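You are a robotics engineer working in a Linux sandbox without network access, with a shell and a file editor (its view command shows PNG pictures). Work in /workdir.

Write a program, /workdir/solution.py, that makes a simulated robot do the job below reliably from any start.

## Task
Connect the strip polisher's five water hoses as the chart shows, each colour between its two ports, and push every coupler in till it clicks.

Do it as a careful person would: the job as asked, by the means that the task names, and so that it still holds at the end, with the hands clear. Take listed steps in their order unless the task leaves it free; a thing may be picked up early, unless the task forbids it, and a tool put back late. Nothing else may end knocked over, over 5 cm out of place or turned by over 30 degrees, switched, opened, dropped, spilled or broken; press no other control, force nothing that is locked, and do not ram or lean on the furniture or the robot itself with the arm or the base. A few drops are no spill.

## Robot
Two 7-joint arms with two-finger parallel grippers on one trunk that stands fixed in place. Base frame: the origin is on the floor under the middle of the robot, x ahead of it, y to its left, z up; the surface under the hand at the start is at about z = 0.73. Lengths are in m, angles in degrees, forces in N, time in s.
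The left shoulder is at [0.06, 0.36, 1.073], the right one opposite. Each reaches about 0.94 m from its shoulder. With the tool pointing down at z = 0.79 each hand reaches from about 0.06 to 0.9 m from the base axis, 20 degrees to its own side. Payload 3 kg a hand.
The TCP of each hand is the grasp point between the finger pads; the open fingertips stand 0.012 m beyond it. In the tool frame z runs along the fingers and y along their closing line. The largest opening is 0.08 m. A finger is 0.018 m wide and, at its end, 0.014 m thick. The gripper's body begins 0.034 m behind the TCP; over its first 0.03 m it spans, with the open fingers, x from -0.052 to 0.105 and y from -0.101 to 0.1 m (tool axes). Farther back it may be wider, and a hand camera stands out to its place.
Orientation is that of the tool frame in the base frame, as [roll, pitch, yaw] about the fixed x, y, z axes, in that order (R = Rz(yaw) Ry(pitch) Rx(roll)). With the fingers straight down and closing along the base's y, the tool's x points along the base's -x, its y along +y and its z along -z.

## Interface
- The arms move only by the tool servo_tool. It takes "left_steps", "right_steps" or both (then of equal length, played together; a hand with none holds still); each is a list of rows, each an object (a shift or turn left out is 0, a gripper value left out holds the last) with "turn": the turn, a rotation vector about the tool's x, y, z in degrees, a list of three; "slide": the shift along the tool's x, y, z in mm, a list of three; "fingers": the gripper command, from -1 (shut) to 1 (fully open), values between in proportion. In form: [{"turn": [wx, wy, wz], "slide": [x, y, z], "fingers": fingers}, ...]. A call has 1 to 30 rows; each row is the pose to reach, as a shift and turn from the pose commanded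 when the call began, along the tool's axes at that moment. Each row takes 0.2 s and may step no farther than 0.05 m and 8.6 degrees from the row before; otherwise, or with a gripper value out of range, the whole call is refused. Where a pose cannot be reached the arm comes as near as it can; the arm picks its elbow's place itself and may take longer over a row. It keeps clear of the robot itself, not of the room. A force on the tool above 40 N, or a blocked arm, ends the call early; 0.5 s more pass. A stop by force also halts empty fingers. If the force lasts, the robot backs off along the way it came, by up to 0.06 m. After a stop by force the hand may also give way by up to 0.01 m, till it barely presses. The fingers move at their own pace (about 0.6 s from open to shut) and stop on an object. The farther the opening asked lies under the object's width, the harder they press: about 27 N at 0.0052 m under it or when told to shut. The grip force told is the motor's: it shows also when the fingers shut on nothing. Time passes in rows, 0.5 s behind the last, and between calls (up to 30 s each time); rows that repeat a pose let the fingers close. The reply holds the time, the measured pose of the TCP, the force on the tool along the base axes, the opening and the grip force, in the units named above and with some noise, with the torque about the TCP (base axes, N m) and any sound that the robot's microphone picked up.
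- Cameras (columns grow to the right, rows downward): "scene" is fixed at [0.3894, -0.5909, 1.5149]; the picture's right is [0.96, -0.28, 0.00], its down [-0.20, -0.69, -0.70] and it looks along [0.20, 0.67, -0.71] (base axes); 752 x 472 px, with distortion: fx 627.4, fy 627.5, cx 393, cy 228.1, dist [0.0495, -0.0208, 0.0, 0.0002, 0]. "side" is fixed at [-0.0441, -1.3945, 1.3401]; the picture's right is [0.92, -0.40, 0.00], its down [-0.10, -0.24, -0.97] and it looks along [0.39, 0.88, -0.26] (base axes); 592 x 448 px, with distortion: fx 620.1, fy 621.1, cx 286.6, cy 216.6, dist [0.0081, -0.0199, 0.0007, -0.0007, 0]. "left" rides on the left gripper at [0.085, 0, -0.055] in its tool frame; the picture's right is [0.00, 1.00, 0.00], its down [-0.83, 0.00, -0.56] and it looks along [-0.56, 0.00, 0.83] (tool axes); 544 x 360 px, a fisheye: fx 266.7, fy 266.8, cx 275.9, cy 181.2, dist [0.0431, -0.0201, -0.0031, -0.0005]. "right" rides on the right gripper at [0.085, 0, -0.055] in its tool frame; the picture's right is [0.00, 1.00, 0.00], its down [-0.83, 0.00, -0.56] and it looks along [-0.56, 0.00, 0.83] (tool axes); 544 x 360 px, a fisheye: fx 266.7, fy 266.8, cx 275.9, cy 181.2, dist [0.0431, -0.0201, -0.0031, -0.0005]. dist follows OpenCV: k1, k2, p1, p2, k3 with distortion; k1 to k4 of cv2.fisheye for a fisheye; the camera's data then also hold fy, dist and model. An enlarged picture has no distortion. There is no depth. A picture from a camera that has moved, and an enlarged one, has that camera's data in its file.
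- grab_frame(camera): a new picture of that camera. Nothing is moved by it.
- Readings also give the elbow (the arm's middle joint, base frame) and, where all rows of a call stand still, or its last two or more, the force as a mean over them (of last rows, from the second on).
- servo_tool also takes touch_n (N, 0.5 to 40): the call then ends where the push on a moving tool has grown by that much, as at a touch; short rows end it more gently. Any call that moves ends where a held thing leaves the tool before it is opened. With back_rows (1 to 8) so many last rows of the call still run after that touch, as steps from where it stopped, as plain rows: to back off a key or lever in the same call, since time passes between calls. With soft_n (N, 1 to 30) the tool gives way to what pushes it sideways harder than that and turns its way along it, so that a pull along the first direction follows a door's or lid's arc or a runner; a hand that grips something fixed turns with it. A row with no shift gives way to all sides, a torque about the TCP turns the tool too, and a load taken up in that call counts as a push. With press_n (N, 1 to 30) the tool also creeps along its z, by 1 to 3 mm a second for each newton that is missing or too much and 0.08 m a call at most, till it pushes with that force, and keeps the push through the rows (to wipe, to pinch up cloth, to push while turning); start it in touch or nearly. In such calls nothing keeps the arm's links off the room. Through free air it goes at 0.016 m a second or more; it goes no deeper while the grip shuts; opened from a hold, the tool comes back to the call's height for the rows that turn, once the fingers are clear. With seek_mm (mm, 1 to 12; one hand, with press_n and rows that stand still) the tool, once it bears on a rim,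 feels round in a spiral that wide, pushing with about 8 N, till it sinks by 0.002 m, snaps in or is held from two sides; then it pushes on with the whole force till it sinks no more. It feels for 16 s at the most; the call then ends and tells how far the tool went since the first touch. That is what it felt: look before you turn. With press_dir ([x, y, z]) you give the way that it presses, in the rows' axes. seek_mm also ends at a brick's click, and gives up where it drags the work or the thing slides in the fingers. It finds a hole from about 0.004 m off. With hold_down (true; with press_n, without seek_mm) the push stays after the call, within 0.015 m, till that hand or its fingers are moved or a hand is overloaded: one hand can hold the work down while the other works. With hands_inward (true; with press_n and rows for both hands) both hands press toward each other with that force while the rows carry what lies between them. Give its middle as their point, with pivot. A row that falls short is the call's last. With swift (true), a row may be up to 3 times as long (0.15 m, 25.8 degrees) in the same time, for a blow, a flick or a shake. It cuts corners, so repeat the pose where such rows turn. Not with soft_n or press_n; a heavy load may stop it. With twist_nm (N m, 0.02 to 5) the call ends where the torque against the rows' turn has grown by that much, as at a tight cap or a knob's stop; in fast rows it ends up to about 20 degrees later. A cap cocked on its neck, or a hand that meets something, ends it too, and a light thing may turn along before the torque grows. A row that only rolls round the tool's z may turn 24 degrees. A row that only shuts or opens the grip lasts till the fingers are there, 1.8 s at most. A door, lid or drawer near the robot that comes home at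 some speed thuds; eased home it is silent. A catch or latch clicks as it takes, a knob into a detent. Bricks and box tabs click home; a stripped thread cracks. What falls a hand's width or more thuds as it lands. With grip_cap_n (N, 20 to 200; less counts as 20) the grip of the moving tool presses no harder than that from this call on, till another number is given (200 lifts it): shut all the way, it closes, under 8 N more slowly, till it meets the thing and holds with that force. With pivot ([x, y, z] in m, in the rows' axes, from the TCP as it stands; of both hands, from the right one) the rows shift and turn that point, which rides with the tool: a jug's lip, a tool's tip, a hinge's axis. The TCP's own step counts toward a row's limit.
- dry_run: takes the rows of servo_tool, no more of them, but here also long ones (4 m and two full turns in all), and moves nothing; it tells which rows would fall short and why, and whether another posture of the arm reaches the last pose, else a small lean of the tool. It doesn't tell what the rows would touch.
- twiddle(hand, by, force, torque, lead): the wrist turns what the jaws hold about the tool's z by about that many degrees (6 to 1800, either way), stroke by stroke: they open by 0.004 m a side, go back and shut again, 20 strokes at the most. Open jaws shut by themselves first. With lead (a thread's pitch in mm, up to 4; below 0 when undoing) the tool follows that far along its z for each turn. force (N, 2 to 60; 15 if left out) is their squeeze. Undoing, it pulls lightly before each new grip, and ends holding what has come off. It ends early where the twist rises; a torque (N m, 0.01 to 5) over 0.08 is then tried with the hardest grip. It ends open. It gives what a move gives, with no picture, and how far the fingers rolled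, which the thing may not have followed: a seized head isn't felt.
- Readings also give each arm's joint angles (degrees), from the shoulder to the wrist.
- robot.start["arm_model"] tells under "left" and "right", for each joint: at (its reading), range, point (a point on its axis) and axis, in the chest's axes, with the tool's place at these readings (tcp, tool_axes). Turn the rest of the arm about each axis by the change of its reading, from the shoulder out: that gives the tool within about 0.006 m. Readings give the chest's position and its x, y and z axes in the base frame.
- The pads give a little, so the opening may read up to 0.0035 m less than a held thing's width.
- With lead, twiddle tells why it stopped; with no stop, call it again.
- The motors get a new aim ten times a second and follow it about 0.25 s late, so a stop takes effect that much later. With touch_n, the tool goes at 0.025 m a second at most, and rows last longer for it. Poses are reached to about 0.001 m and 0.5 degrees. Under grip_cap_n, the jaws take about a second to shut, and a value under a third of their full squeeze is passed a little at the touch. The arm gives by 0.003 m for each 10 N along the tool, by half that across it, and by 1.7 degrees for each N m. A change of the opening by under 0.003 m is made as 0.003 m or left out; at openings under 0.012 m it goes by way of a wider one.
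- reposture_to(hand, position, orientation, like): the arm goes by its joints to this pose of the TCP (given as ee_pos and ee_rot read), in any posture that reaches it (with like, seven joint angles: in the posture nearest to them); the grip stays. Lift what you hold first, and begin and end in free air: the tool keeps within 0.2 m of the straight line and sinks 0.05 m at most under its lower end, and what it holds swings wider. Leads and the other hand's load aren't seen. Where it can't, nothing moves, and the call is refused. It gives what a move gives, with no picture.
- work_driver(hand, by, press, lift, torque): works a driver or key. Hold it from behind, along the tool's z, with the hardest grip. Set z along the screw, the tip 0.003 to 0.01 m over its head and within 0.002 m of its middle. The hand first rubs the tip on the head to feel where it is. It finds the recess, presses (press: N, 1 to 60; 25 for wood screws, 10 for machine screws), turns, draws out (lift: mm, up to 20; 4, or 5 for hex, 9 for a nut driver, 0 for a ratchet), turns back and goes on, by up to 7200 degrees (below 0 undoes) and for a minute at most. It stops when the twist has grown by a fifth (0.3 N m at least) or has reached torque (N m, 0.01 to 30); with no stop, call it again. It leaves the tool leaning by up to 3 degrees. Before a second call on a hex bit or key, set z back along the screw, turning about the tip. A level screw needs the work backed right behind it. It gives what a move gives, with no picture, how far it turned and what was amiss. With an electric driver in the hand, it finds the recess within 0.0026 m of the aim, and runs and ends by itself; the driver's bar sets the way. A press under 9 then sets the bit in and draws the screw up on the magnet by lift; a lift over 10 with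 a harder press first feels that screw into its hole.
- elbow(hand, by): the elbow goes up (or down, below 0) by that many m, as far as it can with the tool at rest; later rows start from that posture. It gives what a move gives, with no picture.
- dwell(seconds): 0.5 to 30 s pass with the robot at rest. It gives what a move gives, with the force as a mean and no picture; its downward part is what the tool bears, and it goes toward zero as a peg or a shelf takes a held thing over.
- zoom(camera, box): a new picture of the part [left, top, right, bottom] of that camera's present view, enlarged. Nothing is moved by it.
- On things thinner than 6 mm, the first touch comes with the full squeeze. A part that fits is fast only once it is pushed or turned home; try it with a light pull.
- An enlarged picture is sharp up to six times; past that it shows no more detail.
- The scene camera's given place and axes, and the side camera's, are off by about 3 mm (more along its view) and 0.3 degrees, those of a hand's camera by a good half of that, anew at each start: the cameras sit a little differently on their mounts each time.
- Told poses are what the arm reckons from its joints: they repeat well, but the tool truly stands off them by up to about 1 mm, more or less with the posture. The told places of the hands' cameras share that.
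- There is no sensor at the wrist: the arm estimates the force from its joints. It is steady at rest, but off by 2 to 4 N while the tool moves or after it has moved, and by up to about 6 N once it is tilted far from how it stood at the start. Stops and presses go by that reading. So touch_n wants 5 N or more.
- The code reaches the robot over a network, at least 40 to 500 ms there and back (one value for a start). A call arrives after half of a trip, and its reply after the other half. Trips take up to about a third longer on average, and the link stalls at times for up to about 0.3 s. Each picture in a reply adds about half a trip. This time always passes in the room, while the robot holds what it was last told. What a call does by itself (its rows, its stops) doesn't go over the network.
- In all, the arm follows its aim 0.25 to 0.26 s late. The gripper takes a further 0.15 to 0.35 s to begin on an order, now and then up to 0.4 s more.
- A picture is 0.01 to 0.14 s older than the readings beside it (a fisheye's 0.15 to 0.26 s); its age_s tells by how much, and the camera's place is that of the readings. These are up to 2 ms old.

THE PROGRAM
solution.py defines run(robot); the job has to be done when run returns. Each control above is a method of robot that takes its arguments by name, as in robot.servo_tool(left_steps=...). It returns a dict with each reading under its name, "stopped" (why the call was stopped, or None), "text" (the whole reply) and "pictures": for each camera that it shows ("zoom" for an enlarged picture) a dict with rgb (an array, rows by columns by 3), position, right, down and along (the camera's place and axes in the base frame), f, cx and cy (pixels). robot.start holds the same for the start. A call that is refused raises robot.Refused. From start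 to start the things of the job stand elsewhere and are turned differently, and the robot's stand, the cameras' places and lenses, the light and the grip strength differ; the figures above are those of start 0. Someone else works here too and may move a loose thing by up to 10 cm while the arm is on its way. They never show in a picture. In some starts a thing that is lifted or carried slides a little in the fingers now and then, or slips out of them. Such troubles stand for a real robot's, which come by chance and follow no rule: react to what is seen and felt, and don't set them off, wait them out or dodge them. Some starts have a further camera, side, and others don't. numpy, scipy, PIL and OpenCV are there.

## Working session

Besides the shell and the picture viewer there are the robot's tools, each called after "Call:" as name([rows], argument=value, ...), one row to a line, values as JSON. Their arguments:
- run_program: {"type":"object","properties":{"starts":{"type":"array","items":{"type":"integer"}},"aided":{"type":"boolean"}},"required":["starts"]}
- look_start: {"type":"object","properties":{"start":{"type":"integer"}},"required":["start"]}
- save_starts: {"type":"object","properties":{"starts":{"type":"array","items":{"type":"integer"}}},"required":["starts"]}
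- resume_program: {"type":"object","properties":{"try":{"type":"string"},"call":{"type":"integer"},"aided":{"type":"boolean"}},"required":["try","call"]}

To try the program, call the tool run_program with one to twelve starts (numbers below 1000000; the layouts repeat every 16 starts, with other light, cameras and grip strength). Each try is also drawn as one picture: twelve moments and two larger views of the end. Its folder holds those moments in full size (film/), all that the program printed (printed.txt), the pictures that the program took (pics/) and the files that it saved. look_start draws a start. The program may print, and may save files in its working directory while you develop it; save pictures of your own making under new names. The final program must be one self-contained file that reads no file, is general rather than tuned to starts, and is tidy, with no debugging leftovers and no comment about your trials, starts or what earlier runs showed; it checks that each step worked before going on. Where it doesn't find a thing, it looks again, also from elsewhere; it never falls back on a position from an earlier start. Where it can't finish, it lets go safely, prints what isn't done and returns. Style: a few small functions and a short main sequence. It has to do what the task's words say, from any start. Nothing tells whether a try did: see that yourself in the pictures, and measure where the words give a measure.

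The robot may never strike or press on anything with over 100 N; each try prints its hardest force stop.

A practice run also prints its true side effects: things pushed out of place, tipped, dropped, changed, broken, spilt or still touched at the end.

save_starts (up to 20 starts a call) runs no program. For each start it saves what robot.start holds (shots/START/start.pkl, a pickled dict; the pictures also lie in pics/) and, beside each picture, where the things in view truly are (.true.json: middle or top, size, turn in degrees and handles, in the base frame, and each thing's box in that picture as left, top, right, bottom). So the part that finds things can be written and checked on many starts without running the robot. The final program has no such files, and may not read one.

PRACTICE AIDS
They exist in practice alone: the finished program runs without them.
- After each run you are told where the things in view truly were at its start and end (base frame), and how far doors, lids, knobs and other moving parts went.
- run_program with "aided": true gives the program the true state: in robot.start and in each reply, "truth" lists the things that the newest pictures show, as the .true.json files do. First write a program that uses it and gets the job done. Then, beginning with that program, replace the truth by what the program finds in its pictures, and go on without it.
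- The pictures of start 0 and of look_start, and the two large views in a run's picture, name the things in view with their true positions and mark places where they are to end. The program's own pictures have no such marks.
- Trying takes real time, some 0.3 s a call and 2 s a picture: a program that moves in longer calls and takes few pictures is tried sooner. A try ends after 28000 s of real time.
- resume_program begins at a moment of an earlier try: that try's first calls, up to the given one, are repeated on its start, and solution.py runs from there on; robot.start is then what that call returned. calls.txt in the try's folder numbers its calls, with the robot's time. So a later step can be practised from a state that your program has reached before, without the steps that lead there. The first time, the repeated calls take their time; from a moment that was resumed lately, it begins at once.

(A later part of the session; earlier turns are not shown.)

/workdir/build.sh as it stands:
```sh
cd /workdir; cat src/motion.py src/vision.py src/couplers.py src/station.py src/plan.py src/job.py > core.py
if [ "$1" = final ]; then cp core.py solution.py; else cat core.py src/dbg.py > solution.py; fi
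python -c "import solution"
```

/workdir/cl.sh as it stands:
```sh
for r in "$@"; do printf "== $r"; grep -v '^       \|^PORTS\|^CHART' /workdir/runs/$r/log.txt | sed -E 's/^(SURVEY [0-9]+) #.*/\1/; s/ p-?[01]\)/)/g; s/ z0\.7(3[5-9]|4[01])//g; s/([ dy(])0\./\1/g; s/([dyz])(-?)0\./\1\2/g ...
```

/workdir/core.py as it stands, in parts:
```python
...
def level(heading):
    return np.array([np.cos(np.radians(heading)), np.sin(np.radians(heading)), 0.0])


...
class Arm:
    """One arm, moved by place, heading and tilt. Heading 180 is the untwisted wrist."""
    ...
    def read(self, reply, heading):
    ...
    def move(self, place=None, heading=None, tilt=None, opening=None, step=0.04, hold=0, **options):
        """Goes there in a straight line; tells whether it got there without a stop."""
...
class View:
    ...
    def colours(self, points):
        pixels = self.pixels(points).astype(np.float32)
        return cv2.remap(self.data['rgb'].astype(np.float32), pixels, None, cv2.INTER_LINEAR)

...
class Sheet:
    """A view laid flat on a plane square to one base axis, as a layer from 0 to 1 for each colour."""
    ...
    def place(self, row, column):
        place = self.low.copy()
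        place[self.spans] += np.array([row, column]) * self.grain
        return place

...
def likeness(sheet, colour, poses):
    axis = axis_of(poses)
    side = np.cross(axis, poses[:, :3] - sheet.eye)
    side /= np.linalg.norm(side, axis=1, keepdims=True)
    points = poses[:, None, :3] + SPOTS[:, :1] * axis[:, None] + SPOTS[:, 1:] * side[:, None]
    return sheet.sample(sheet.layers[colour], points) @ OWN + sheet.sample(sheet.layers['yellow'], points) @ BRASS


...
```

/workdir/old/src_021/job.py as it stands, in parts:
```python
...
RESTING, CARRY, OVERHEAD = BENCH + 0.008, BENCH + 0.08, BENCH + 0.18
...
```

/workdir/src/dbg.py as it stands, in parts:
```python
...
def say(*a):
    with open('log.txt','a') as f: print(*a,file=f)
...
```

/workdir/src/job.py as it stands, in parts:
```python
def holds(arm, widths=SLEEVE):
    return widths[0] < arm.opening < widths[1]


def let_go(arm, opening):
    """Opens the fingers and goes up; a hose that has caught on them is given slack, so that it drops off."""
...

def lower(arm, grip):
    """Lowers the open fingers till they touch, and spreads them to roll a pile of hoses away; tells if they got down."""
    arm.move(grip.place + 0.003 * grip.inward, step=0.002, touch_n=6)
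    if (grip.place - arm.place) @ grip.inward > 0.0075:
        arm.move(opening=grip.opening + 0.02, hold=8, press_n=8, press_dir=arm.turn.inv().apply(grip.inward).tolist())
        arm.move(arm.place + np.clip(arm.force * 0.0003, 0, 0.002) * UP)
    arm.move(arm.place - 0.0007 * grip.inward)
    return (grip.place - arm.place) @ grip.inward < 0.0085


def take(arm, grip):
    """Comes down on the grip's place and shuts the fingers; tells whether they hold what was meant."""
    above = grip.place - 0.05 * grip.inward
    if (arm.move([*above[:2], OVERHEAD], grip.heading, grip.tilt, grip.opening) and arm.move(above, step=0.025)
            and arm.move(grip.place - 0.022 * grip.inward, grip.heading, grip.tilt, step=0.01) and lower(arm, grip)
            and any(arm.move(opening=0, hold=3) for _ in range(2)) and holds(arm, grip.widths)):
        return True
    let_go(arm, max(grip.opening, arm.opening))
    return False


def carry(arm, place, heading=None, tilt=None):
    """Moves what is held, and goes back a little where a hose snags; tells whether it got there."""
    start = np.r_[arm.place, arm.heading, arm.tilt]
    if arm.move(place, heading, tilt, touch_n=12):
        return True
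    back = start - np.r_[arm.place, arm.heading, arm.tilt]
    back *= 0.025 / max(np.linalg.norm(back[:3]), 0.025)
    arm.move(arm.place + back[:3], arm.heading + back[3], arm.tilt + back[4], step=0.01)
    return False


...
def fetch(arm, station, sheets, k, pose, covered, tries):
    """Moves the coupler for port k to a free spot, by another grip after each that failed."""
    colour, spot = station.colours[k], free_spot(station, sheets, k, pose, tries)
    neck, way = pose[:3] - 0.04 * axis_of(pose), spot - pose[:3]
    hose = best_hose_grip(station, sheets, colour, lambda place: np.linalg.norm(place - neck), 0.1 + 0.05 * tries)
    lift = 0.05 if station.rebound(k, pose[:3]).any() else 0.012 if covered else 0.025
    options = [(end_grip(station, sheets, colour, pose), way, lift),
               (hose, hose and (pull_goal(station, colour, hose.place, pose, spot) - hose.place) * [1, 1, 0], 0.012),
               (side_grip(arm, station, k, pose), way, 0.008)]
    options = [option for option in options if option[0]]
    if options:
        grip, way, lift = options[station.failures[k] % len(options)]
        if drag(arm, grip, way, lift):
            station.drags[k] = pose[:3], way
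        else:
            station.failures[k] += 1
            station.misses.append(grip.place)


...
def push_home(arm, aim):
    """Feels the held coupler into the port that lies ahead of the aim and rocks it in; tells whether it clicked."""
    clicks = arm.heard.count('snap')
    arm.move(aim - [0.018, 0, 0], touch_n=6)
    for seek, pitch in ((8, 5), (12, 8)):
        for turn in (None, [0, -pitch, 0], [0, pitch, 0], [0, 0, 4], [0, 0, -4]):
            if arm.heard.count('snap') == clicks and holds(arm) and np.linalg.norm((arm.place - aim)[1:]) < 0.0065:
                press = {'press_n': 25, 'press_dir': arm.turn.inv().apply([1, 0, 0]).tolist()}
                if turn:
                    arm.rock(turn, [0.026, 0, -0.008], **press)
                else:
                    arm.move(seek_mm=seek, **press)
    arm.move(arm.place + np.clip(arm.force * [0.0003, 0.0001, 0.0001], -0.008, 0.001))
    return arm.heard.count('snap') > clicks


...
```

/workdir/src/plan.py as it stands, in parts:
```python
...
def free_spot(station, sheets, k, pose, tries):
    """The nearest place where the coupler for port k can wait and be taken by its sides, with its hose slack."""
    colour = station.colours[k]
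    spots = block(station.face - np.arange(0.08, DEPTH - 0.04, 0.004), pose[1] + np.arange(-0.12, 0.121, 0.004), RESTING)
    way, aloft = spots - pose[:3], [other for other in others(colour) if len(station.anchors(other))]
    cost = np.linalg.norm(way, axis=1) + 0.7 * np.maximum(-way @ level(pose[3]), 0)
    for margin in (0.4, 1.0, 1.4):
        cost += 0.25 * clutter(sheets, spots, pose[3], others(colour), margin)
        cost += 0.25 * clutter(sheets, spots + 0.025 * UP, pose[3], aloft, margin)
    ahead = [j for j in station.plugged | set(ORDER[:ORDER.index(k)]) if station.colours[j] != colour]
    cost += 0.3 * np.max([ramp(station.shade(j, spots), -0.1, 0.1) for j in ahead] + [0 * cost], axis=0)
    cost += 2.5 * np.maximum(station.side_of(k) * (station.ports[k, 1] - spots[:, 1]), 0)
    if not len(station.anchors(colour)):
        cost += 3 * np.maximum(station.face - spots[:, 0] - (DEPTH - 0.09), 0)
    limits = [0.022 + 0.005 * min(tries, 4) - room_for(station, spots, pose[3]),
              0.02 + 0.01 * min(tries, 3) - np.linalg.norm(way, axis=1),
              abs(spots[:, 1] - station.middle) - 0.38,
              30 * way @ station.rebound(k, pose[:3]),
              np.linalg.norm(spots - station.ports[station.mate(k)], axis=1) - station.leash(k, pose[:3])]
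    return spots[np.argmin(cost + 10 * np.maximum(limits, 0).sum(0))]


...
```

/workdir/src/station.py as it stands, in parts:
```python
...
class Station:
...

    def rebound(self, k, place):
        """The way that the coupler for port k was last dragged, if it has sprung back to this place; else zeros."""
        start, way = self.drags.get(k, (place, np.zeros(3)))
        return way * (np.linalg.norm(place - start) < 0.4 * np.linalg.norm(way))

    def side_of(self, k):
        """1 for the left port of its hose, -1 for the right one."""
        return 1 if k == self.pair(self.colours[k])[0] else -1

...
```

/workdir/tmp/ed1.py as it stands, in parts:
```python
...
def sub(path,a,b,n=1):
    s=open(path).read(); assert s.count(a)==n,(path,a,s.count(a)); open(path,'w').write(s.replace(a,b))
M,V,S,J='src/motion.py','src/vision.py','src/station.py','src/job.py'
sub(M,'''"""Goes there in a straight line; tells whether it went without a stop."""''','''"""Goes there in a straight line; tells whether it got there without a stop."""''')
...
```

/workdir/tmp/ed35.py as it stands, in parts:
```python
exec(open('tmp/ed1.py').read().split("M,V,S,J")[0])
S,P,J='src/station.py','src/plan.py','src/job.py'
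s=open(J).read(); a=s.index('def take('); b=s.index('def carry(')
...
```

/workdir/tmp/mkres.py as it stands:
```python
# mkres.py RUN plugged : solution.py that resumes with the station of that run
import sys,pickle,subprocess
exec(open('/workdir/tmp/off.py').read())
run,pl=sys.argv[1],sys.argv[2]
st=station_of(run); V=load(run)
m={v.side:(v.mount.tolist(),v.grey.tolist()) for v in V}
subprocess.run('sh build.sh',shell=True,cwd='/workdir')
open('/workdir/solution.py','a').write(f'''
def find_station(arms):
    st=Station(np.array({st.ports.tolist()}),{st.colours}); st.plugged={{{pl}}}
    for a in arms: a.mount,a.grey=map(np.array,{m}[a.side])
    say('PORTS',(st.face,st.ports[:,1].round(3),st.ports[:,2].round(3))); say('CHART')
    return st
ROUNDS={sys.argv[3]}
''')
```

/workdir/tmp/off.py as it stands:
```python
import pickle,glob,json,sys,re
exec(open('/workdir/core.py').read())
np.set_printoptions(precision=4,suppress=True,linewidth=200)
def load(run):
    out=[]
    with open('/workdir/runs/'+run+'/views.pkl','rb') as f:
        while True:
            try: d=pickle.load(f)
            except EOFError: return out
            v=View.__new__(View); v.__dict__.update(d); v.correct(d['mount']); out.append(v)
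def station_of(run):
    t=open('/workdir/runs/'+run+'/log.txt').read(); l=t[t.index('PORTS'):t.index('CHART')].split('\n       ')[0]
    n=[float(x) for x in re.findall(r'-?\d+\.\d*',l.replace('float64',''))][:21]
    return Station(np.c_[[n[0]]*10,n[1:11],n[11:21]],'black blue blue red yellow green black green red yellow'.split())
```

```bash
cd /workdir && cat > tmp/ed36.py <<'E'
exec(open('tmp/ed1.py').read().split("M,V,S,J")[0])
S,P,J='src/station.py','src/plan.py','src/job.py'
s=open(J).read(); a=s.index('def lower('); b=s.index('def carry(')
s=s[:a]+'''def take(arm, grip):
    """Lowers the open fingers till they touch, and shuts them; tells whether they hold what was meant."""
    above = grip.place - 0.05 * grip.inward
    if (arm.move([*above[:2], OVERHEAD], grip.heading, grip.tilt, grip.opening) and arm.move(above, step=0.025)
            and arm.move(grip.place - 0.022 * grip.inward, grip.heading, grip.tilt, step=0.01)):
        arm.move(grip.place + 0.003 * grip.inward, step=0.002, touch_n=6)
        arm.move(arm.place - 0.0007 * grip.inward)
        low_enough = (grip.place - arm.place) @ grip.inward < 0.0085
        if low_enough and any(arm.move(opening=0, hold=3) for _ in range(2)) and holds(arm, grip.widths):
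            return True
    let_go(arm, grip.opening)
    return False


'''+s[b:]
open(J,'w').write(s)
sub(P,"              30 * way @ station.rebound(k, pose[:3]),\n","")
s=open(S).read(); a=s.index('    def rebound('); b=s.index('    def side_of(')
open(S,'w').write(s[:a]+s[b:])
sub(J,'''    lift = 0.05 if station.rebound(k, pose[:3]).any() else 0.012 if covered else 0.025
''','''    lift, across = 0.012 if covered else 0.025, level(pose[3] + 90)
    start, last_way = station.drags.get(k, (pose[:3], 0 * way))
    if np.linalg.norm(pose[:3] - start) < 0.4 * abs(last_way @ across):
        way, lift = -0.02 * np.sign(last_way @ across) * across, 0.03
''')
sub(J,'''    """Moves the coupler for port k to a free spot, by another grip after each that failed."""''','''    """Moves the coupler for port k to a free spot, by another grip after each that failed.

    One that has sprung back from there is lifted onto the hoses that it leans against.
    """''')
E
python tmp/ed36.py; python tmp/mkres.py 025_start63 1,8,9 5
```

```text
(no output)
```

Call:
resume_program(try="025_start63", call=273)

```text
start 63: the program ran to its end; ended at 913 s after 144 calls; force stops 0; side effects: none; picture: runs/032_start63/film.png
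truly, at the start (base frame, m): blue hose middle [0.746, 0.271, 0.734]; blue coupler middle [0.747, 0.428, 0.738], turned -4.0 degrees; blue coupler middle [0.755, 0.114, 0.738], turned 1.0 degrees; yellow hose middle [0.714, 0.164, 0.735]; yellow coupler middle [0.663, 0.431, 0.739], turned -73.0 degrees; yellow coupler middle [0.74, -0.107, 0.738], turned 4.0 degrees; red hose middle [0.674, 0.25, 0.734]; red coupler middle [0.617, 0.496, 0.738], turned 10.0 degrees; red coupler middle [0.698, 0.0, 0.738], turned -1.0 degrees; black hose middle [0.64, 0.258, 0.737]; black coupler middle [0.719, 0.528, 0.738], turned 160.0 degrees; black coupler middle [0.613, -0.017, 0.738], turned 10.0 degrees; green hose middle [0.604, 0.067, 0.736]; green coupler middle [0.608, 0.25, 0.738], turned 159.0 degrees; green coupler middle [0.599, -0.115, 0.738], turned 6.0 degrees
truly, at the end (base frame, m): blue hose middle [0.681, 0.393, 0.774]; blue coupler middle [0.765, 0.437, 0.782], turned 53.0 degrees; blue coupler middle [0.766, 0.346, 0.782], turned -89.0 degrees; yellow hose middle [0.663, 0.073, 0.757]; yellow coupler middle [0.766, 0.258, 0.781], turned 40.0 degrees; yellow coupler middle [0.766, -0.114, 0.782], turned -153.0 degrees; red hose middle [0.667, 0.137, 0.755]; red coupler middle [0.766, 0.302, 0.782], turned -67.0 degrees; red coupler middle [0.766, -0.03, 0.782], turned -143.0 degrees; black hose middle [0.631, 0.241, 0.737]; black coupler middle [0.66, 0.517, 0.738], turned 119.0 degrees; black coupler middle [0.573, -0.029, 0.738], turned -2.0 degrees; green hose middle [0.577, 0.054, 0.735]; green coupler middle [0.583, 0.234, 0.738], turned -170.0 degrees; green coupler middle [0.546, -0.125, 0.738], turned -2.0 degrees; slotted rail middle [0.533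, 0.77, 0.742], turned -89.0 degrees
Not done: the black hose is not plugged into port 1, counted from the left.
Not done: the green hose is not plugged into port 6, counted from the left.
Not done: the black hose is not plugged into port 7, counted from the left.
Not done: the green hose is not plugged into port 8, counted from the left.
END 912.5 6
```

```bash
cd /workdir && sh cl.sh 032_start63
```

```text
== 032_start63
0 blue d165 y216 h264 COV56 S no blue d165 y216 h264 COV60 E D -33,-16
1 blue d164 y218 h265 COV59 E D 20,2
2 blue d187 y223 z751 h260 p-3 S10 OK1
3 yel d166 y312 h86 S11 OK2
4 red d209 y367 h101 S9 OK1 END 912.5 [1, 2, 3, 4, 8, 9]
```

```bash
cd /workdir && sed -i 's/np.linalg.norm((arm.place - aim)\[1:\]) < 0.0065/np.linalg.norm((arm.place - aim)[1:]) < 0.01/' src/job.py && sh build.sh && cp -r src old/src_033 && grep -c "< 0.01:" src/job.py
```

```text
1
```

Call:
run_program(starts=[80,81,82,83,85,86,88,89,91,92,93,95])

```text
start 80: the program ran to its end; ended at 951 s after 442 calls; force stops 0; side effects: none; picture: runs/033_start80/film.png
truly, at the start (base frame, m): blue hose middle [0.618, 0.231, 0.734]; blue coupler middle [0.612, 0.389, 0.738], turned -5.0 degrees; blue coupler middle [0.623, 0.074, 0.738], turned -4.0 degrees; yellow hose middle [0.587, 0.096, 0.735]; yellow coupler middle [0.574, 0.368, 0.738], turned 7.0 degrees; yellow coupler middle [0.577, -0.176, 0.738], turned 19.0 degrees; red hose middle [0.587, 0.036, 0.734]; red coupler middle [0.554, 0.286, 0.738], turned 0.0 degrees; red coupler middle [0.627, -0.213, 0.738], turned 6.0 degrees; black hose middle [0.509, 0.159, 0.734]; black coupler middle [0.539, 0.44, 0.738], turned -7.0 degrees; black coupler middle [0.479, -0.122, 0.738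], turned -8.0 degrees; green hose middle [0.428, 0.065, 0.734]; green coupler middle [0.42, 0.247, 0.738], turned -2.0 degrees; green coupler middle [0.438, -0.117, 0.738], turned -3.0 degrees
truly, at the end (base frame, m): blue hose middle [0.582, 0.343, 0.774]; blue coupler middle [0.666, 0.387, 0.782], turned 28.0 degrees; blue coupler middle [0.666, 0.296, 0.782], turned -70.0 degrees; yellow hose middle [0.561, 0.022, 0.759]; yellow coupler middle [0.666, 0.208, 0.782], turned -80.0 degrees; yellow coupler middle [0.666, -0.164, 0.782], turned 126.0 degrees; red hose middle [0.567, 0.087, 0.758]; red coupler middle [0.666, 0.252, 0.782], turned -70.0 degrees; red coupler middle [0.666, -0.079, 0.782], turned 143.0 degrees; black hose middle [0.556, 0.259, 0.76]; black coupler middle [0.666, 0.454, 0.782], turned -89.0 degrees; black coupler middle [0.666, 0.069, 0.772], turned 42.0 degrees; green hose middle [0.575, 0.083, 0.765]; green coupler middle [0.666, 0.164, 0.782], turned 89.0 degrees; green coupler middle [0.666, 0.005, 0.782], turned -162.0 degrees; slotted rail middle [0.433, 0.72, 0.742], turned -89.0 degrees
END 951.0 10

start 81: the program ran to its end; ended at 1286 s after 586 calls; force stops 0; side effects: none; picture: runs/033_start81/film.png
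truly, at the start (base frame, m): blue hose middle [0.659, 0.238, 0.734]; blue coupler middle [0.664, 0.395, 0.738], turned -5.0 degrees; blue coupler middle [0.653, 0.08, 0.738], turned -4.0 degrees; yellow hose middle [0.672, 0.151, 0.734]; yellow coupler middle [0.7, 0.422, 0.738], turned -13.0 degrees; yellow coupler middle [0.643, -0.12, 0.738], turned -12.0 degrees; red hose middle [0.588, 0.086, 0.734]; red coupler middle [0.6, 0.338, 0.738], turned -7.0 degrees; red coupler middle [0.577, -0.166, 0.738], turned -3.0 degrees; black hose middle [0.609, 0.172, 0.736]; black coupler middle [0.65, 0.45, 0.738], turned -3.0 degrees; black coupler middle [0.546, -0.104, 0.738], turned 170.0 degrees; green hose middle [0.537, -0.037, 0.734]; green coupler middle [0.553, 0.145, 0.738], turned -6.0 degrees; green coupler middle [0.522, -0.218, 0.738], turned -8.0 degrees
truly, at the end (base frame, m): blue hose middle [0.632, 0.343, 0.773]; blue coupler middle [0.716, 0.386, 0.782], turned 14.0 degrees; blue coupler middle [0.716, 0.296, 0.782], turned -97.0 degrees; yellow hose middle [0.615, 0.023, 0.756]; yellow coupler middle [0.716, 0.208, 0.782], turned 90.0 degrees; yellow coupler middle [0.716, -0.165, 0.782], turned 90.0 degrees; red hose middle [0.613, 0.089, 0.763]; red coupler middle [0.716, 0.252, 0.782], turned -46.0 degrees; red coupler middle [0.716, -0.08, 0.782], turned -147.0 degrees; black hose middle [0.611, 0.255, 0.757]; black coupler middle [0.716, 0.454, 0.782], turned 89.0 degrees; black coupler middle [0.716, 0.068, 0.772], turned 89.0 degrees; green hose middle [0.625, 0.083, 0.766]; green coupler middle [0.716, 0.164, 0.782], turned -72.0 degrees; green coupler middle [0.716, 0.005, 0.782], turned -177.0 degrees; slotted rail middle [0.483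, 0.72, 0.742], turned -89.0 degrees
END 1285.6 10

start 82: the program ran to its end; ended at 1378 s after 644 calls; force stops 0; side effects: none; picture: runs/033_start82/film.png
truly, at the start (base frame, m): blue hose middle [0.657, 0.201, 0.734]; blue coupler middle [0.657, 0.358, 0.738], turned -7.0 degrees; blue coupler middle [0.656, 0.043, 0.738], turned -6.0 degrees; yellow hose middle [0.676, 0.067, 0.734]; yellow coupler middle [0.694, 0.338, 0.738], turned -8.0 degrees; yellow coupler middle [0.654, -0.204, 0.738], turned -12.0 degrees; red hose middle [0.548, 0.035, 0.736]; red coupler middle [0.588, 0.283, 0.738], turned -3.0 degrees; red coupler middle [0.489, -0.21, 0.738], turned -9.0 degrees; black hose middle [0.608, 0.169, 0.734]; black coupler middle [0.569, 0.448, 0.738], turned 8.0 degrees; black coupler middle [0.619, -0.113, 0.738], turned -3.0 degrees; green hose middle [0.542, 0.028, 0.734]; green coupler middle [0.5, 0.205, 0.738], turned 8.0 degrees; green coupler middle [0.593, -0.147, 0.738], turned 15.0 degrees
truly, at the end (base frame, m): blue hose middle [0.632, 0.343, 0.774]; blue coupler middle [0.716, 0.387, 0.782], turned -33.0 degrees; blue coupler middle [0.716, 0.296, 0.782], turned -100.0 degrees; yellow hose middle [0.616, 0.023, 0.753]; yellow coupler middle [0.716, 0.208, 0.782], turned -86.0 degrees; yellow coupler middle [0.716, -0.165, 0.782], turned 133.0 degrees; red hose middle [0.616, 0.085, 0.759]; red coupler middle [0.716, 0.252, 0.782], turned -55.0 degrees; red coupler middle [0.716, -0.079, 0.782], turned 178.0 degrees; black hose middle [0.605, 0.259, 0.757]; black coupler middle [0.716, 0.454, 0.782], turned -89.0 degrees; black coupler middle [0.716, 0.069, 0.772], turned -91.0 degrees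; green hose middle [0.623, 0.084, 0.772]; green coupler middle [0.716, 0.164, 0.782], turned -90.0 degrees; green coupler middle [0.716, 0.006, 0.782], turned 78.0 degrees; slotted rail middle [0.483, 0.72, 0.742], turned -89.0 degrees
END 1377.9 10

start 83: the program ran to its end; ended at 1105 s after 480 calls; force stops 2, the hardest at 40 N; side effects: none; picture: runs/033_start83/film.png
truly, at the start (base frame, m): blue hose middle [0.632, 0.234, 0.734]; blue coupler middle [0.617, 0.391, 0.738], turned -2.0 degrees; blue coupler middle [0.646, 0.077, 0.738], turned -1.0 degrees; yellow hose middle [0.575, 0.2, 0.734]; yellow coupler middle [0.568, 0.473, 0.738], turned -5.0 degrees; yellow coupler middle [0.58, -0.072, 0.738], turned -5.0 degrees; red hose middle [0.526, 0.23, 0.734]; red coupler middle [0.528, 0.482, 0.738], turned -4.0 degrees; red coupler middle [0.522, -0.023, 0.738], turned -3.0 degrees; black hose middle [0.463, 0.281, 0.734]; black coupler middle [0.45, 0.563, 0.738], turned -3.0 degrees; black coupler middle [0.475, -0.002, 0.738], turned -2.0 degrees; green hose middle [0.444, 0.11, 0.734]; green coupler middle [0.423, 0.291, 0.738], turned 2.0 degrees; green coupler middle [0.468, -0.071, 0.738], turned 1.0 degrees
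truly, at the end (base frame, m): blue hose middle [0.582, 0.442, 0.775]; blue coupler middle [0.666, 0.486, 0.782], turned 89.0 degrees; blue coupler middle [0.666, 0.396, 0.782], turned 91.0 degrees; yellow hose middle [0.564, 0.123, 0.755]; yellow coupler middle [0.666, 0.308, 0.782], turned -44.0 degrees; yellow coupler middle [0.666, -0.065, 0.782], turned -119.0 degrees; red hose middle [0.565, 0.186, 0.761]; red coupler middle [0.666, 0.352, 0.782], turned -61.0 degrees; red coupler middle [0.666, 0.021, 0.782], turned -163.0 degrees; black hose middle [0.556, 0.359, 0.76]; black coupler middle [0.666, 0.554, 0.782], turned -112.0 degrees; black coupler middle [0.666, 0.169, 0.772], turned -77.0 degrees; green hose middle [0.575, 0.183, 0.767]; green coupler middle [0.666, 0.264, 0.782], turned 90.0 degrees; green coupler middle [0.666, 0.105, 0.782], turned 91.0 degrees; slotted rail middle [0.433, 0.82, 0.742], turned -89.0 degrees
END 1104.5 10

start 85: the program ran to its end; ended at 1566 s after 771 calls; force stops 0; side effects: none; picture: runs/033_start85/film.png
truly, at the start (base frame, m): blue hose middle [0.653, 0.276, 0.734]; blue coupler middle [0.652, 0.433, 0.738], turned -7.0 degrees; blue coupler middle [0.653, 0.118, 0.738], turned -6.0 degrees; yellow hose middle [0.571, 0.209, 0.734]; yellow coupler middle [0.563, 0.482, 0.738], turned -5.0 degrees; yellow coupler middle [0.576, -0.063, 0.738], turned -4.0 degrees; red hose middle [0.529, 0.235, 0.734]; red coupler middle [0.52, 0.487, 0.738], turned -1.0 degrees; red coupler middle [0.537, -0.018, 0.738], turned 0.0 degrees; black hose middle [0.468, 0.177, 0.734]; black coupler middle [0.434, 0.457, 0.738], turned -1.0 degrees; black coupler middle [0.503, -0.103, 0.738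], turned 5.0 degrees; green hose middle [0.464, 0.163, 0.737]; green coupler middle [0.544, 0.326, 0.739], turned -129.0 degrees; green coupler middle [0.42, -0.012, 0.738], turned 2.0 degrees
truly, at the end (base frame, m): blue hose middle [0.586, 0.423, 0.793]; blue coupler middle [0.664, 0.486, 0.782], turned -90.0 degrees; blue coupler middle [0.666, 0.396, 0.781], turned -90.0 degrees; yellow hose middle [0.563, 0.125, 0.754]; yellow coupler middle [0.666, 0.308, 0.782], turned -87.0 degrees; yellow coupler middle [0.666, -0.064, 0.782], turned -179.0 degrees; red hose middle [0.565, 0.185, 0.761]; red coupler middle [0.666, 0.352, 0.782], turned -151.0 degrees; red coupler middle [0.666, 0.021, 0.782], turned -168.0 degrees; black hose middle [0.556, 0.357, 0.761]; black coupler middle [0.666, 0.554, 0.782], turned -98.0 degrees; black coupler middle [0.666, 0.168, 0.772], turned 16.0 degrees; green hose middle [0.576, 0.186, 0.77]; green coupler middle [0.666, 0.264, 0.782], turned 90.0 degrees; green coupler middle [0.666, 0.105, 0.782], turned 90.0 degrees; slotted rail middle [0.433, 0.82, 0.742], turned -89.0 degrees
END 1565.6 10

start 86: the program ran to its end; ended at 1239 s after 494 calls; force stops 0; side effects: none; picture: runs/033_start86/film.png
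truly, at the start (base frame, m): blue hose middle [0.622, 0.192, 0.734]; blue coupler middle [0.619, 0.349, 0.738], turned -6.0 degrees; blue coupler middle [0.624, 0.034, 0.738], turned -5.0 degrees; yellow hose middle [0.595, 0.143, 0.734]; yellow coupler middle [0.572, 0.414, 0.738], turned -2.0 degrees; yellow coupler middle [0.616, -0.129, 0.738], turned -1.0 degrees; red hose middle [0.536, 0.137, 0.734]; red coupler middle [0.528, 0.39, 0.738], turned -1.0 degrees; red coupler middle [0.542, -0.115, 0.738], turned 0.0 degrees; black hose middle [0.491, 0.15, 0.734]; black coupler middle [0.476, 0.432, 0.738], turned -3.0 degrees; black coupler middle [0.505, -0.133, 0.738], turned -2.0 degrees; green hose middle [0.433, 0.156, 0.734]; green coupler middle [0.444, 0.338, 0.738], turned -8.0 degrees; green coupler middle [0.425, -0.026, 0.738], turned -9.0 degrees
truly, at the end (base frame, m): blue hose middle [0.581, 0.341, 0.779]; blue coupler middle [0.666, 0.387, 0.782], turned -91.0 degrees; blue coupler middle [0.666, 0.296, 0.782], turned -90.0 degrees; yellow hose middle [0.564, 0.022, 0.754]; yellow coupler middle [0.666, 0.208, 0.782], turned -68.0 degrees; yellow coupler middle [0.666, -0.164, 0.782], turned 140.0 degrees; red hose middle [0.564, 0.086, 0.76]; red coupler middle [0.666, 0.252, 0.782], turned -106.0 degrees; red coupler middle [0.664, -0.079, 0.782], turned 153.0 degrees; black hose middle [0.557, 0.258, 0.76]; black coupler middle [0.666, 0.454, 0.782], turned 103.0 degrees; black coupler middle [0.666, 0.068, 0.772], turned 14.0 degrees; green hose middle [0.575, 0.083, 0.765]; green coupler middle [0.666, 0.164, 0.782], turned -61.0 degrees; green coupler middle [0.666, 0.005, 0.782], turned 158.0 degrees; slotted rail middle [0.433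, 0.72, 0.742], turned -89.0 degrees
END 1238.5 10

start 88: the program ran to its end; ended at 1091 s after 527 calls; force stops 0; side effects: none; picture: runs/033_start88/film.png
truly, at the start (base frame, m): blue hose middle [0.616, 0.106, 0.734]; blue coupler middle [0.601, 0.263, 0.738], turned 5.0 degrees; blue coupler middle [0.619, -0.052, 0.738], turned 0.0 degrees; yellow hose middle [0.597, 0.078, 0.734]; yellow coupler middle [0.586, 0.351, 0.738], turned -2.0 degrees; yellow coupler middle [0.613, -0.194, 0.738], turned -1.0 degrees; red hose middle [0.525, 0.072, 0.734]; red coupler middle [0.53, 0.324, 0.738], turned -4.0 degrees; red coupler middle [0.518, -0.18, 0.738], turned -3.0 degrees; black hose middle [0.434, 0.08, 0.734]; black coupler middle [0.426, 0.362, 0.738], turned -4.0 degrees; black coupler middle [0.442, -0.203, 0.738], turned -3.0 degrees; green hose middle [0.461, 0.081, 0.734]; green coupler middle [0.46, 0.263, 0.738], turned -4.0 degrees; green coupler middle [0.464, -0.102, 0.738], turned -6.0 degrees
truly, at the end (base frame, m): blue hose middle [0.582, 0.341, 0.778]; blue coupler middle [0.666, 0.387, 0.782], turned 89.0 degrees; blue coupler middle [0.666, 0.296, 0.782], turned 90.0 degrees; yellow hose middle [0.564, 0.023, 0.754]; yellow coupler middle [0.666, 0.208, 0.782], turned -51.0 degrees; yellow coupler middle [0.666, -0.164, 0.782], turned -152.0 degrees; red hose middle [0.565, 0.085, 0.761]; red coupler middle [0.666, 0.252, 0.782], turned -99.0 degrees; red coupler middle [0.666, -0.079, 0.782], turned -124.0 degrees; black hose middle [0.556, 0.259, 0.76]; black coupler middle [0.666, 0.454, 0.782], turned -139.0 degrees; black coupler middle [0.666, 0.069, 0.772], turned -22.0 degrees; green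 hose middle [0.575, 0.083, 0.766]; green coupler middle [0.666, 0.164, 0.782], turned 81.0 degrees; green coupler middle [0.666, 0.005, 0.782], turned 108.0 degrees; slotted rail middle [0.433, 0.72, 0.742], turned -89.0 degrees
END 1090.9 10

start 89: the program ran to its end; ended at 1253 s after 531 calls; force stops 0; side effects: none; picture: runs/033_start89/film.png
truly, at the start (base frame, m): blue hose middle [0.679, 0.161, 0.738]; blue coupler middle [0.714, 0.315, 0.738], turned 169.0 degrees; blue coupler middle [0.647, 0.007, 0.738], turned -15.0 degrees; yellow hose middle [0.667, 0.121, 0.734]; yellow coupler middle [0.692, 0.391, 0.738], turned -14.0 degrees; yellow coupler middle [0.645, -0.149, 0.738], turned -12.0 degrees; red hose middle [0.591, 0.07, 0.734]; red coupler middle [0.582, 0.322, 0.738], turned -1.0 degrees; red coupler middle [0.597, -0.183, 0.738], turned 0.0 degrees; black hose middle [0.505, 0.111, 0.734]; black coupler middle [0.478, 0.392, 0.738], turned 0.0 degrees; black coupler middle [0.532, -0.17, 0.738], turned 1.0 degrees; green hose middle [0.481, 0.074, 0.734]; green coupler middle [0.469, 0.256, 0.738], turned -1.0 degrees; green coupler middle [0.495, -0.108, 0.738], turned -2.0 degrees
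truly, at the end (base frame, m): blue hose middle [0.632, 0.342, 0.776]; blue coupler middle [0.716, 0.387, 0.782], turned 89.0 degrees; blue coupler middle [0.716, 0.296, 0.782], turned 90.0 degrees; yellow hose middle [0.615, 0.023, 0.753]; yellow coupler middle [0.716, 0.208, 0.782], turned 54.0 degrees; yellow coupler middle [0.716, -0.165, 0.782], turned -146.0 degrees; red hose middle [0.616, 0.085, 0.76]; red coupler middle [0.716, 0.252, 0.782], turned 7.0 degrees; red coupler middle [0.716, -0.079, 0.782], turned -159.0 degrees; black hose middle [0.607, 0.259, 0.759]; black coupler middle [0.716, 0.454, 0.782], turned -101.0 degrees; black coupler middle [0.716, 0.069, 0.772], turned -74.0 degrees; green hose middle [0.625, 0.083, 0.765]; green coupler middle [0.716, 0.164, 0.782], turned -88.0 degrees; green coupler middle [0.716, 0.005, 0.782], turned 102.0 degrees; slotted rail middle [0.483, 0.72, 0.742], turned -89.0 degrees
END 1252.6 10

start 91: the program ran to its end; ended at 1195 s after 559 calls; force stops 0; side effects: none; picture: runs/033_start91/film.png
truly, at the start (base frame, m): blue hose middle [0.626, 0.121, 0.734]; blue coupler middle [0.623, 0.278, 0.738], turned -2.0 degrees; blue coupler middle [0.619, -0.036, 0.738], turned -7.0 degrees; yellow hose middle [0.652, 0.083, 0.734]; yellow coupler middle [0.653, 0.355, 0.738], turned -1.0 degrees; yellow coupler middle [0.645, -0.19, 0.738], turned -3.0 degrees; red hose middle [0.557, 0.162, 0.734]; red coupler middle [0.567, 0.415, 0.738], turned -5.0 degrees; red coupler middle [0.546, -0.09, 0.738], turned -4.0 degrees; black hose middle [0.457, 0.092, 0.734]; black coupler middle [0.484, 0.373, 0.738], turned -10.0 degrees; black coupler middle [0.428, -0.189,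 0.738], turned -9.0 degrees; green hose middle [0.464, 0.163, 0.736]; green coupler middle [0.447, 0.343, 0.738], turned 46.0 degrees; green coupler middle [0.527, -0.005, 0.738], turned -55.0 degrees
truly, at the end (base frame, m): blue hose middle [0.58, 0.341, 0.778]; blue coupler middle [0.666, 0.387, 0.782], turned -91.0 degrees; blue coupler middle [0.666, 0.296, 0.782], turned -90.0 degrees; yellow hose middle [0.564, 0.023, 0.754]; yellow coupler middle [0.666, 0.208, 0.782], turned -83.0 degrees; yellow coupler middle [0.666, -0.164, 0.782], turned -167.0 degrees; red hose middle [0.566, 0.086, 0.761]; red coupler middle [0.666, 0.252, 0.782], turned -79.0 degrees; red coupler middle [0.666, -0.079, 0.782], turned -168.0 degrees; black hose middle [0.557, 0.259, 0.76]; black coupler middle [0.666, 0.454, 0.782], turned 120.0 degrees; black coupler middle [0.666, 0.069, 0.772], turned -2.0 degrees; green hose middle [0.575, 0.083, 0.766]; green coupler middle [0.666, 0.164, 0.782], turned 92.0 degrees; green coupler middle [0.666, 0.005, 0.782], turned -114.0 degrees; slotted rail middle [0.433, 0.72, 0.742], turned -89.0 degrees
END 1194.5 10

start 92: the program ran to its end; ended at 1069 s after 490 calls; force stops 0; side effects: none; picture: runs/033_start92/film.png
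truly, at the start (base frame, m): blue hose middle [0.684, 0.259, 0.734]; blue coupler middle [0.67, 0.416, 0.738], turned -2.0 degrees; blue coupler middle [0.697, 0.102, 0.738], turned -1.0 degrees; yellow hose middle [0.643, 0.16, 0.734]; yellow coupler middle [0.631, 0.432, 0.738], turned 2.0 degrees; yellow coupler middle [0.64, -0.112, 0.738], turned -3.0 degrees; red hose middle [0.587, 0.079, 0.734]; red coupler middle [0.595, 0.332, 0.738], turned -3.0 degrees; red coupler middle [0.578, -0.173, 0.738], turned -3.0 degrees; black hose middle [0.615, 0.228, 0.735]; black coupler middle [0.583, 0.506, 0.738], turned 3.0 degrees; black coupler middle [0.694, -0.037, 0.739], turned -60.0 degrees; green hose middle [0.486, 0.167, 0.734]; green coupler middle [0.475, 0.349, 0.738], turned -1.0 degrees; green coupler middle [0.5, -0.015, 0.738], turned -2.0 degrees
truly, at the end (base frame, m): blue hose middle [0.632, 0.392, 0.775]; blue coupler middle [0.716, 0.436, 0.782], turned -81.0 degrees; blue coupler middle [0.716, 0.346, 0.782], turned -91.0 degrees; yellow hose middle [0.615, 0.072, 0.755]; yellow coupler middle [0.716, 0.258, 0.782], turned 75.0 degrees; yellow coupler middle [0.716, -0.115, 0.782], turned 103.0 degrees; red hose middle [0.616, 0.136, 0.761]; red coupler middle [0.716, 0.302, 0.782], turned -69.0 degrees; red coupler middle [0.716, -0.03, 0.782], turned -156.0 degrees; black hose middle [0.605, 0.307, 0.76]; black coupler middle [0.715, 0.503, 0.782], turned -159.0 degrees; black coupler middle [0.716, 0.118, 0.772], turned 83.0 degrees; green hose middle [0.625, 0.134, 0.767]; green coupler middle [0.716, 0.214, 0.782], turned 89.0 degrees; green coupler middle [0.716, 0.055, 0.782], turned 90.0 degrees; slotted rail middle [0.483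, 0.77, 0.742], turned -89.0 degrees
END 1068.8 10

start 93: the program ran to its end; ended at 931 s after 441 calls; force stops 0; side effects: none; picture: runs/033_start93/film.png
truly, at the start (base frame, m): blue hose middle [0.689, 0.218, 0.734]; blue coupler middle [0.681, 0.375, 0.738], turned -1.0 degrees; blue coupler middle [0.707, 0.061, 0.738], turned 8.0 degrees; yellow hose middle [0.644, 0.065, 0.734]; yellow coupler middle [0.638, 0.338, 0.738], turned -3.0 degrees; yellow coupler middle [0.649, -0.207, 0.738], turned -1.0 degrees; red hose middle [0.609, 0.112, 0.734]; red coupler middle [0.594, 0.363, 0.738], turned 5.0 degrees; red coupler middle [0.587, -0.138, 0.738], turned -12.0 degrees; black hose middle [0.542, 0.187, 0.734]; black coupler middle [0.552, 0.469, 0.738], turned -8.0 degrees; black coupler middle [0.532, -0.096, 0.738], turned -7.0 degrees; green hose middle [0.482, 0.083, 0.734]; green coupler middle [0.489, 0.266, 0.738], turned -6.0 degrees; green coupler middle [0.478, -0.099, 0.738], turned -8.0 degrees
truly, at the end (base frame, m): blue hose middle [0.632, 0.343, 0.775]; blue coupler middle [0.716, 0.387, 0.782], turned 9.0 degrees; blue coupler middle [0.716, 0.296, 0.782], turned -71.0 degrees; yellow hose middle [0.614, 0.022, 0.754]; yellow coupler middle [0.716, 0.208, 0.782], turned -73.0 degrees; yellow coupler middle [0.716, -0.164, 0.782], turned 166.0 degrees; red hose middle [0.616, 0.085, 0.76]; red coupler middle [0.716, 0.252, 0.782], turned -88.0 degrees; red coupler middle [0.716, -0.079, 0.782], turned -179.0 degrees; black hose middle [0.606, 0.258, 0.761]; black coupler middle [0.716, 0.454, 0.782], turned 110.0 degrees; black coupler middle [0.716, 0.069, 0.772], turned -54.0 degrees;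 green hose middle [0.625, 0.084, 0.767]; green coupler middle [0.716, 0.164, 0.782], turned 90.0 degrees; green coupler middle [0.716, 0.005, 0.782], turned 90.0 degrees; slotted rail middle [0.483, 0.72, 0.742], turned -89.0 degrees
END 930.9 10

start 95: the program ran to its end; ended at 1079 s after 511 calls; force stops 0; side effects: none; picture: runs/033_start95/film.png
truly, at the start (base frame, m): blue hose middle [0.746, 0.271, 0.734]; blue coupler middle [0.747, 0.428, 0.738], turned -4.0 degrees; blue coupler middle [0.755, 0.113, 0.738], turned 1.0 degrees; yellow hose middle [0.715, 0.164, 0.735]; yellow coupler middle [0.663, 0.431, 0.739], turned -73.0 degrees; yellow coupler middle [0.74, -0.107, 0.738], turned 4.0 degrees; red hose middle [0.674, 0.25, 0.734]; red coupler middle [0.617, 0.495, 0.738], turned 10.0 degrees; red coupler middle [0.698, 0.0, 0.738], turned -1.0 degrees; black hose middle [0.641, 0.258, 0.737]; black coupler middle [0.72, 0.528, 0.738], turned 160.0 degrees; black coupler middle [0.613, -0.017, 0.738], turned 10.0 degrees; green hose middle [0.604, 0.067, 0.736]; green coupler middle [0.608, 0.249, 0.738], turned 159.0 degrees; green coupler middle [0.599, -0.115, 0.738], turned 6.0 degrees
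truly, at the end (base frame, m): blue hose middle [0.682, 0.393, 0.776]; blue coupler middle [0.766, 0.436, 0.782], turned -73.0 degrees; blue coupler middle [0.766, 0.346, 0.782], turned -53.0 degrees; yellow hose middle [0.665, 0.072, 0.753]; yellow coupler middle [0.766, 0.258, 0.782], turned -61.0 degrees; yellow coupler middle [0.766, -0.115, 0.782], turned 147.0 degrees; red hose middle [0.665, 0.135, 0.762]; red coupler middle [0.766, 0.302, 0.782], turned -35.0 degrees; red coupler middle [0.766, -0.03, 0.782], turned 163.0 degrees; black hose middle [0.662, 0.312, 0.755]; black coupler middle [0.766, 0.504, 0.782], turned 91.0 degrees; black coupler middle [0.766, 0.118, 0.772], turned 90.0 degrees; green hose middle [0.674, 0.134, 0.773]; green coupler middle [0.766, 0.214, 0.782], turned 89.0 degrees; green coupler middle [0.766, 0.055, 0.782], turned 90.0 degrees; slotted rail middle [0.533, 0.77, 0.742], turned -89.0 degrees
END 1078.5 10
```

```bash
cd /workdir && sh cl.sh 033_start85 033_start86; sh cl.sh 033_start8[0-389] 033_start9* | grep -E '==|SNAG|POP|THUD|False|FORCE|HAUL|SWEEP|SHORT|LOST|NONE|CAUGHT| no|fail|REF'
```

```text
== 033_start85
0 ASIDE blue d025 y121 h270 r-76 E D 127,20
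1 red d141 y-014 h272 S8 OK1
2 yel d103 y-060 h271 r2 E D 21,-32
3 yel d124 y-090 h270 S7 OK1
4 ASIDE red d152 y440 h89 E D 40,-68
5 ASIDE yel d106 y393 h81 r8 E D 34,-40
6 blue d053 y422 h63 r-32 E D 55,64
7 blue d107 y486 h66 S9 OK1
8 blue d175 y261 z747 h268 S5 OK1
9 yel d116 y398 h80 p-4 COV207 S no yel d122 y394 h81 p-3 COV79 E CAUGHT CAUGHT CAUGHT CAUGHT CAUGHT POP 587.9 D -2,-44 THUD 589.7 SEAT out [2]
10 blue d127 y382 h316 S7 PUSH False -15 14 -1 n6
11 blue d155 y349 h284 p5 S5 OK3
12 ASIDE grn d108 y313 h45 COV78 E D 80,40
13 yel d214 y377 h85 p-3 COV110 E D -62,-24
14 ASIDE grn d132 y333 h48 COV102 E D -15,-13
15 ASIDE grn d115 y319 h48 COV104 E D 69,48
16 yel d212 y385 h93 p-3 COV66 E D 20,-1
17 yel d244 y380 z744 h107 p-4 S14 OK1
18 red d226 y384 h93 COV89 S no red d226 y384 h93 COV86 E D -54,-36
19 ASIDE grn d148 y337 h66 E D 56,52
20 red d164 y356 h68 S8 OK1
21 grn d265 y039 h268 S9 OK1
22 grn d226 y347 h101 S12 OK2
23 ASIDE blk d243 y455 h94 E D -43,100
24 blk d192 y-004 h270 S10 OK1
25 blk d199 y619 h85 S10 OK1 SEAT out [] END 1565.6 [0, 1, 2, 3, 4, 5, 6, 7, 8, 9]
== 033_start86
0 ASIDE yel d062 y-125 h275 r-38 E D 62,-40
1 ASIDE blue d054 y037 h271 r-47 E D 134,-8
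2 red d142 y-111 h268 COV37 S13 PUSH ok -14 n7
3 ASIDE blk d173 y-129 h272 E D 27,-52
4 yel d132 y-164 h269 S9 OK1
5 ASIDE red d150 y329 h83 E D 34,-68
6 ASIDE yel d111 y289 h77 E D 5,-52
7 blue d085 y308 h73 r-8 E D 31,80
8 blue d114 y389 h72 S9 OK1
9 blue d226 y197 h250 S13 OK2
10 yel d116 y243 h70 S8 OK1
11 red d175 y267 h79 S11 OK2
12 ASIDE grn d233 y337 h88 E D -37,72
13 grn d245 y055 h259 S8 OK1
14 grn d187 y280 z750 h98 p-5 S5 OK1
15 blk d206 y-309 h269 S9 OK1
16 blk d154 y512 h70 S9 OK1 SEAT out [] END 1238.5 [0, 1, 2, 3, 4, 5, 6, 7, 8, 9]
== 033_start8[0-389] /workdir/runs/033_start80/log.txt:SURVEY 0 #24 t44.3 plugged [] 3redd124 y282 h90 8redd052 y-212 h275 4yeld103 y365 h98 9yeld102 y-173 h267 5gred258 y244 h93 7gred241 y-115 h272 1blud066 y386 h91 2blud057 y076 h273 0blad139 y438 h82 6blad199 y-121 h261 /workd
== 033_start9* /workdir/runs/033_start91/log.txt:SURVEY 0 #24 t44.3 plugged [] 8redd133 y-089 h268 3redd111 y411 h88 9yeld034 y-188 h268 4yeld025 y351 h89 7gred153 y-004 h299 5gred231 y339 h87 2blud060 y-034 h265 1blud055 y274 h92 0blad193 y369 h84 6blad250 y-190 h265 /work
```

```bash
cd /workdir && cat > tmp/seat.py <<'E'
exec(open('/workdir/tmp/off.py').read())
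for run in sys.argv[1:]:
    st=station_of(run); V=[v for v in load(run) if v.tag=='seated']; res={}
    for v in V:
        k=int(np.argmin(abs(st.ports[:,1]-v.place[1]))); port=st.ports[k].copy(); port[0]=st.face
        outs=np.arange(.008,.02,.0001)
        sheet=Sheet(v,port-[.08,.05,0],port+[.02,.05,0],.0005)
        sc=likeness(sheet,st.colours[k],np.array([[port[0]-o,*port[1:],0,0] for o in outs]))
        res[k]=f'{v.side[0]}{outs[sc.argmax()]*1000:.1f}'
    print(run[4:],' '.join(res[k] for k in sorted(res)))
E
python tmp/seat.py $(cd runs; ls -d 033_*) 024_start63 028_start73
```

```text
start80 l13.5 l14.0 l13.5 l13.5 l15.5 l13.0 l12.1 r14.0 r14.0 r15.5
start81 l13.0 l14.0 l13.5 l14.0 l15.9 l13.5 l13.5 r11.0 r13.0 r14.6
start82 l13.0 l13.5 l13.5 l14.0 l15.5 l13.0 l13.0 r11.5 r13.5 r9.0
start83 l13.0 l13.5 l13.2 l13.5 l15.0 l13.0 l13.0 l13.5 r14.0 r16.0
start85 l13.0 l15.3 l14.0 l14.0 l15.0 l13.1 l12.5 l13.0 r14.0 r9.5
start86 l13.5 l14.0 l13.5 l13.5 l15.3 l13.5 l13.0 r13.1 r15.5 r15.0
start88 l12.5 l13.5 l12.5 l13.5 l15.5 l13.0 l12.5 r13.5 r14.0 r15.5
start89 l12.5 l13.5 l13.5 l14.0 l15.5 l14.0 l14.0 r12.5 r13.5 r15.0
start91 l12.5 l13.5 l13.2 l13.0 l15.0 l13.0 l12.7 r14.0 r14.0 r15.5
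start92 l13.5 l14.0 l13.5 l13.5 l15.0 l13.5 l12.7 l13.5 r14.0 r16.0
start93 l13.0 l13.5 l13.5 l14.0 l15.3 l13.5 l13.5 r12.9 r14.5 r15.5
start95 l13.5 l14.4 l14.0 l14.5 l15.5 l14.0 l13.5 l12.5 r12.1 r16.0
start63 l13.5 l14.0 l13.5 l14.5 l15.5 l14.0 l12.6 l14.5 r12.5 r16.0
start73 l13.0 l14.0 l13.5 l13.5 l15.0 l14.0 l14.5 r13.0 r13.5 r15.5
```

```bash
cd /workdir && grep -m1 -B3 'PUSH' runs/033_start80/log.txt | cut -c1-170; cat > src/exp6.py <<'E'

def run(robot):
    arm=Arm(robot,'right'); arm.heading+=360*(arm.heading<90)
    def look(tag):
        T=robot.grab_frame(camera='right')['truth']; T=T['things'] if isinstance(T,dict) else T
        c=min((t for t in T if 'coupler' in t['name']),key=lambda t:np.linalg.norm(np.array(t['centre'])-arm.place))
        say(tag,arm.place.round(4),c['centre'],arm.force,repr(arm.heard)); arm.heard=''
    look('start')
    def slide(dx):
        row={'slide':(arm.turn.inv().apply([dx,0,0])).tolist()}
        arm.read(robot.servo_tool(right_steps=[row]*3),arm.heading)
    for i in range(14): slide(-0.8); look('out')
    for i in range(22): slide(0.8); look('in')
E
cat core.py src/dbg.py src/exp6.py > solution.py
```

```text
       r #64 133.3 [ 0.66  -0.08   0.792] [360.  35.] err [-12.3  -0.1  -1.2] 0.0 -0.2 F [0.9 1.4 1.3] w 0.0153 q [ 23  40  -2 108 -96  12 -65] touch_n stopped in row 1 (
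       r #65 142.8 [ 0.648 -0.08   0.79 ] [360.  35.] err [ 8.5  0.9 -0.1] -1.0 -1.8 F [-2.2 -2.1  2.3] w 0.0153 q [ 22  40   0 108 -87  13 -75] seek_mm press_n stopped i
       r #66 143.6 [ 0.656 -0.079  0.79 ] [359.  33.] err [ 0.7  0.1 -0.1] -0.1 -0.2 F [-1.1 -1.1  0.9] w 0.0153 q [ 22  40   0 108 -87  12 -74] 
  PUSH True -22 n1
```

Call:
resume_program(try="033_start80", call=66, aided=true)

```text
start 80: the program ran to its end; ended at 195 s after 73 calls; force stops 0; side effects: wl red hose b is still touched; picture: runs/034_start80/film.png
truly, at the start (base frame, m): blue hose middle [0.618, 0.231, 0.734]; blue coupler middle [0.612, 0.389, 0.738], turned -5.0 degrees; blue coupler middle [0.623, 0.074, 0.738], turned -4.0 degrees; yellow hose middle [0.587, 0.096, 0.735]; yellow coupler middle [0.574, 0.368, 0.738], turned 7.0 degrees; yellow coupler middle [0.577, -0.176, 0.738], turned 19.0 degrees; red hose middle [0.587, 0.036, 0.734]; red coupler middle [0.554, 0.286, 0.738], turned 0.0 degrees; red coupler middle [0.627, -0.213, 0.738], turned 6.0 degrees; black hose middle [0.509, 0.159, 0.734]; black coupler middle [0.539, 0.44, 0.738], turned -7.0 degrees; black coupler middle [0.479, -0.122, 0.738], turned -8.0 degrees; green hose middle [0.428, 0.065, 0.734]; green coupler middle [0.42, 0.247, 0.738], turned -2.0 degrees; green coupler middle [0.438, -0.117, 0.738], turned -3.0 degrees
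truly, at the end (base frame, m): blue hose middle [0.618, 0.231, 0.734]; blue coupler middle [0.612, 0.389, 0.738], turned -5.0 degrees; blue coupler middle [0.623, 0.074, 0.738], turned -4.0 degrees; yellow hose middle [0.561, 0.099, 0.735]; yellow coupler middle [0.581, 0.368, 0.739], turned -101.0 degrees; yellow coupler middle [0.575, -0.173, 0.738], turned 2.0 degrees; red hose middle [0.567, 0.105, 0.748]; red coupler middle [0.562, 0.353, 0.738], turned -2.0 degrees; red coupler middle [0.666, -0.079, 0.782], turned 60.0 degrees; black hose middle [0.509, 0.159, 0.734]; black coupler middle [0.539, 0.44, 0.738], turned -7.0 degrees; black coupler middle [0.479, -0.122, 0.738], turned -8.0 degrees; green hose middle [0.428, 0.065, 0.734]; green coupler middle [0.42, 0.247, 0.738], turned -2.0 degrees; green coupler middle [0.438, -0.117, 0.738], turned -3.0 degrees; slotted rail middle [0.433, 0.72, 0.742], turned -89.0 degrees
```

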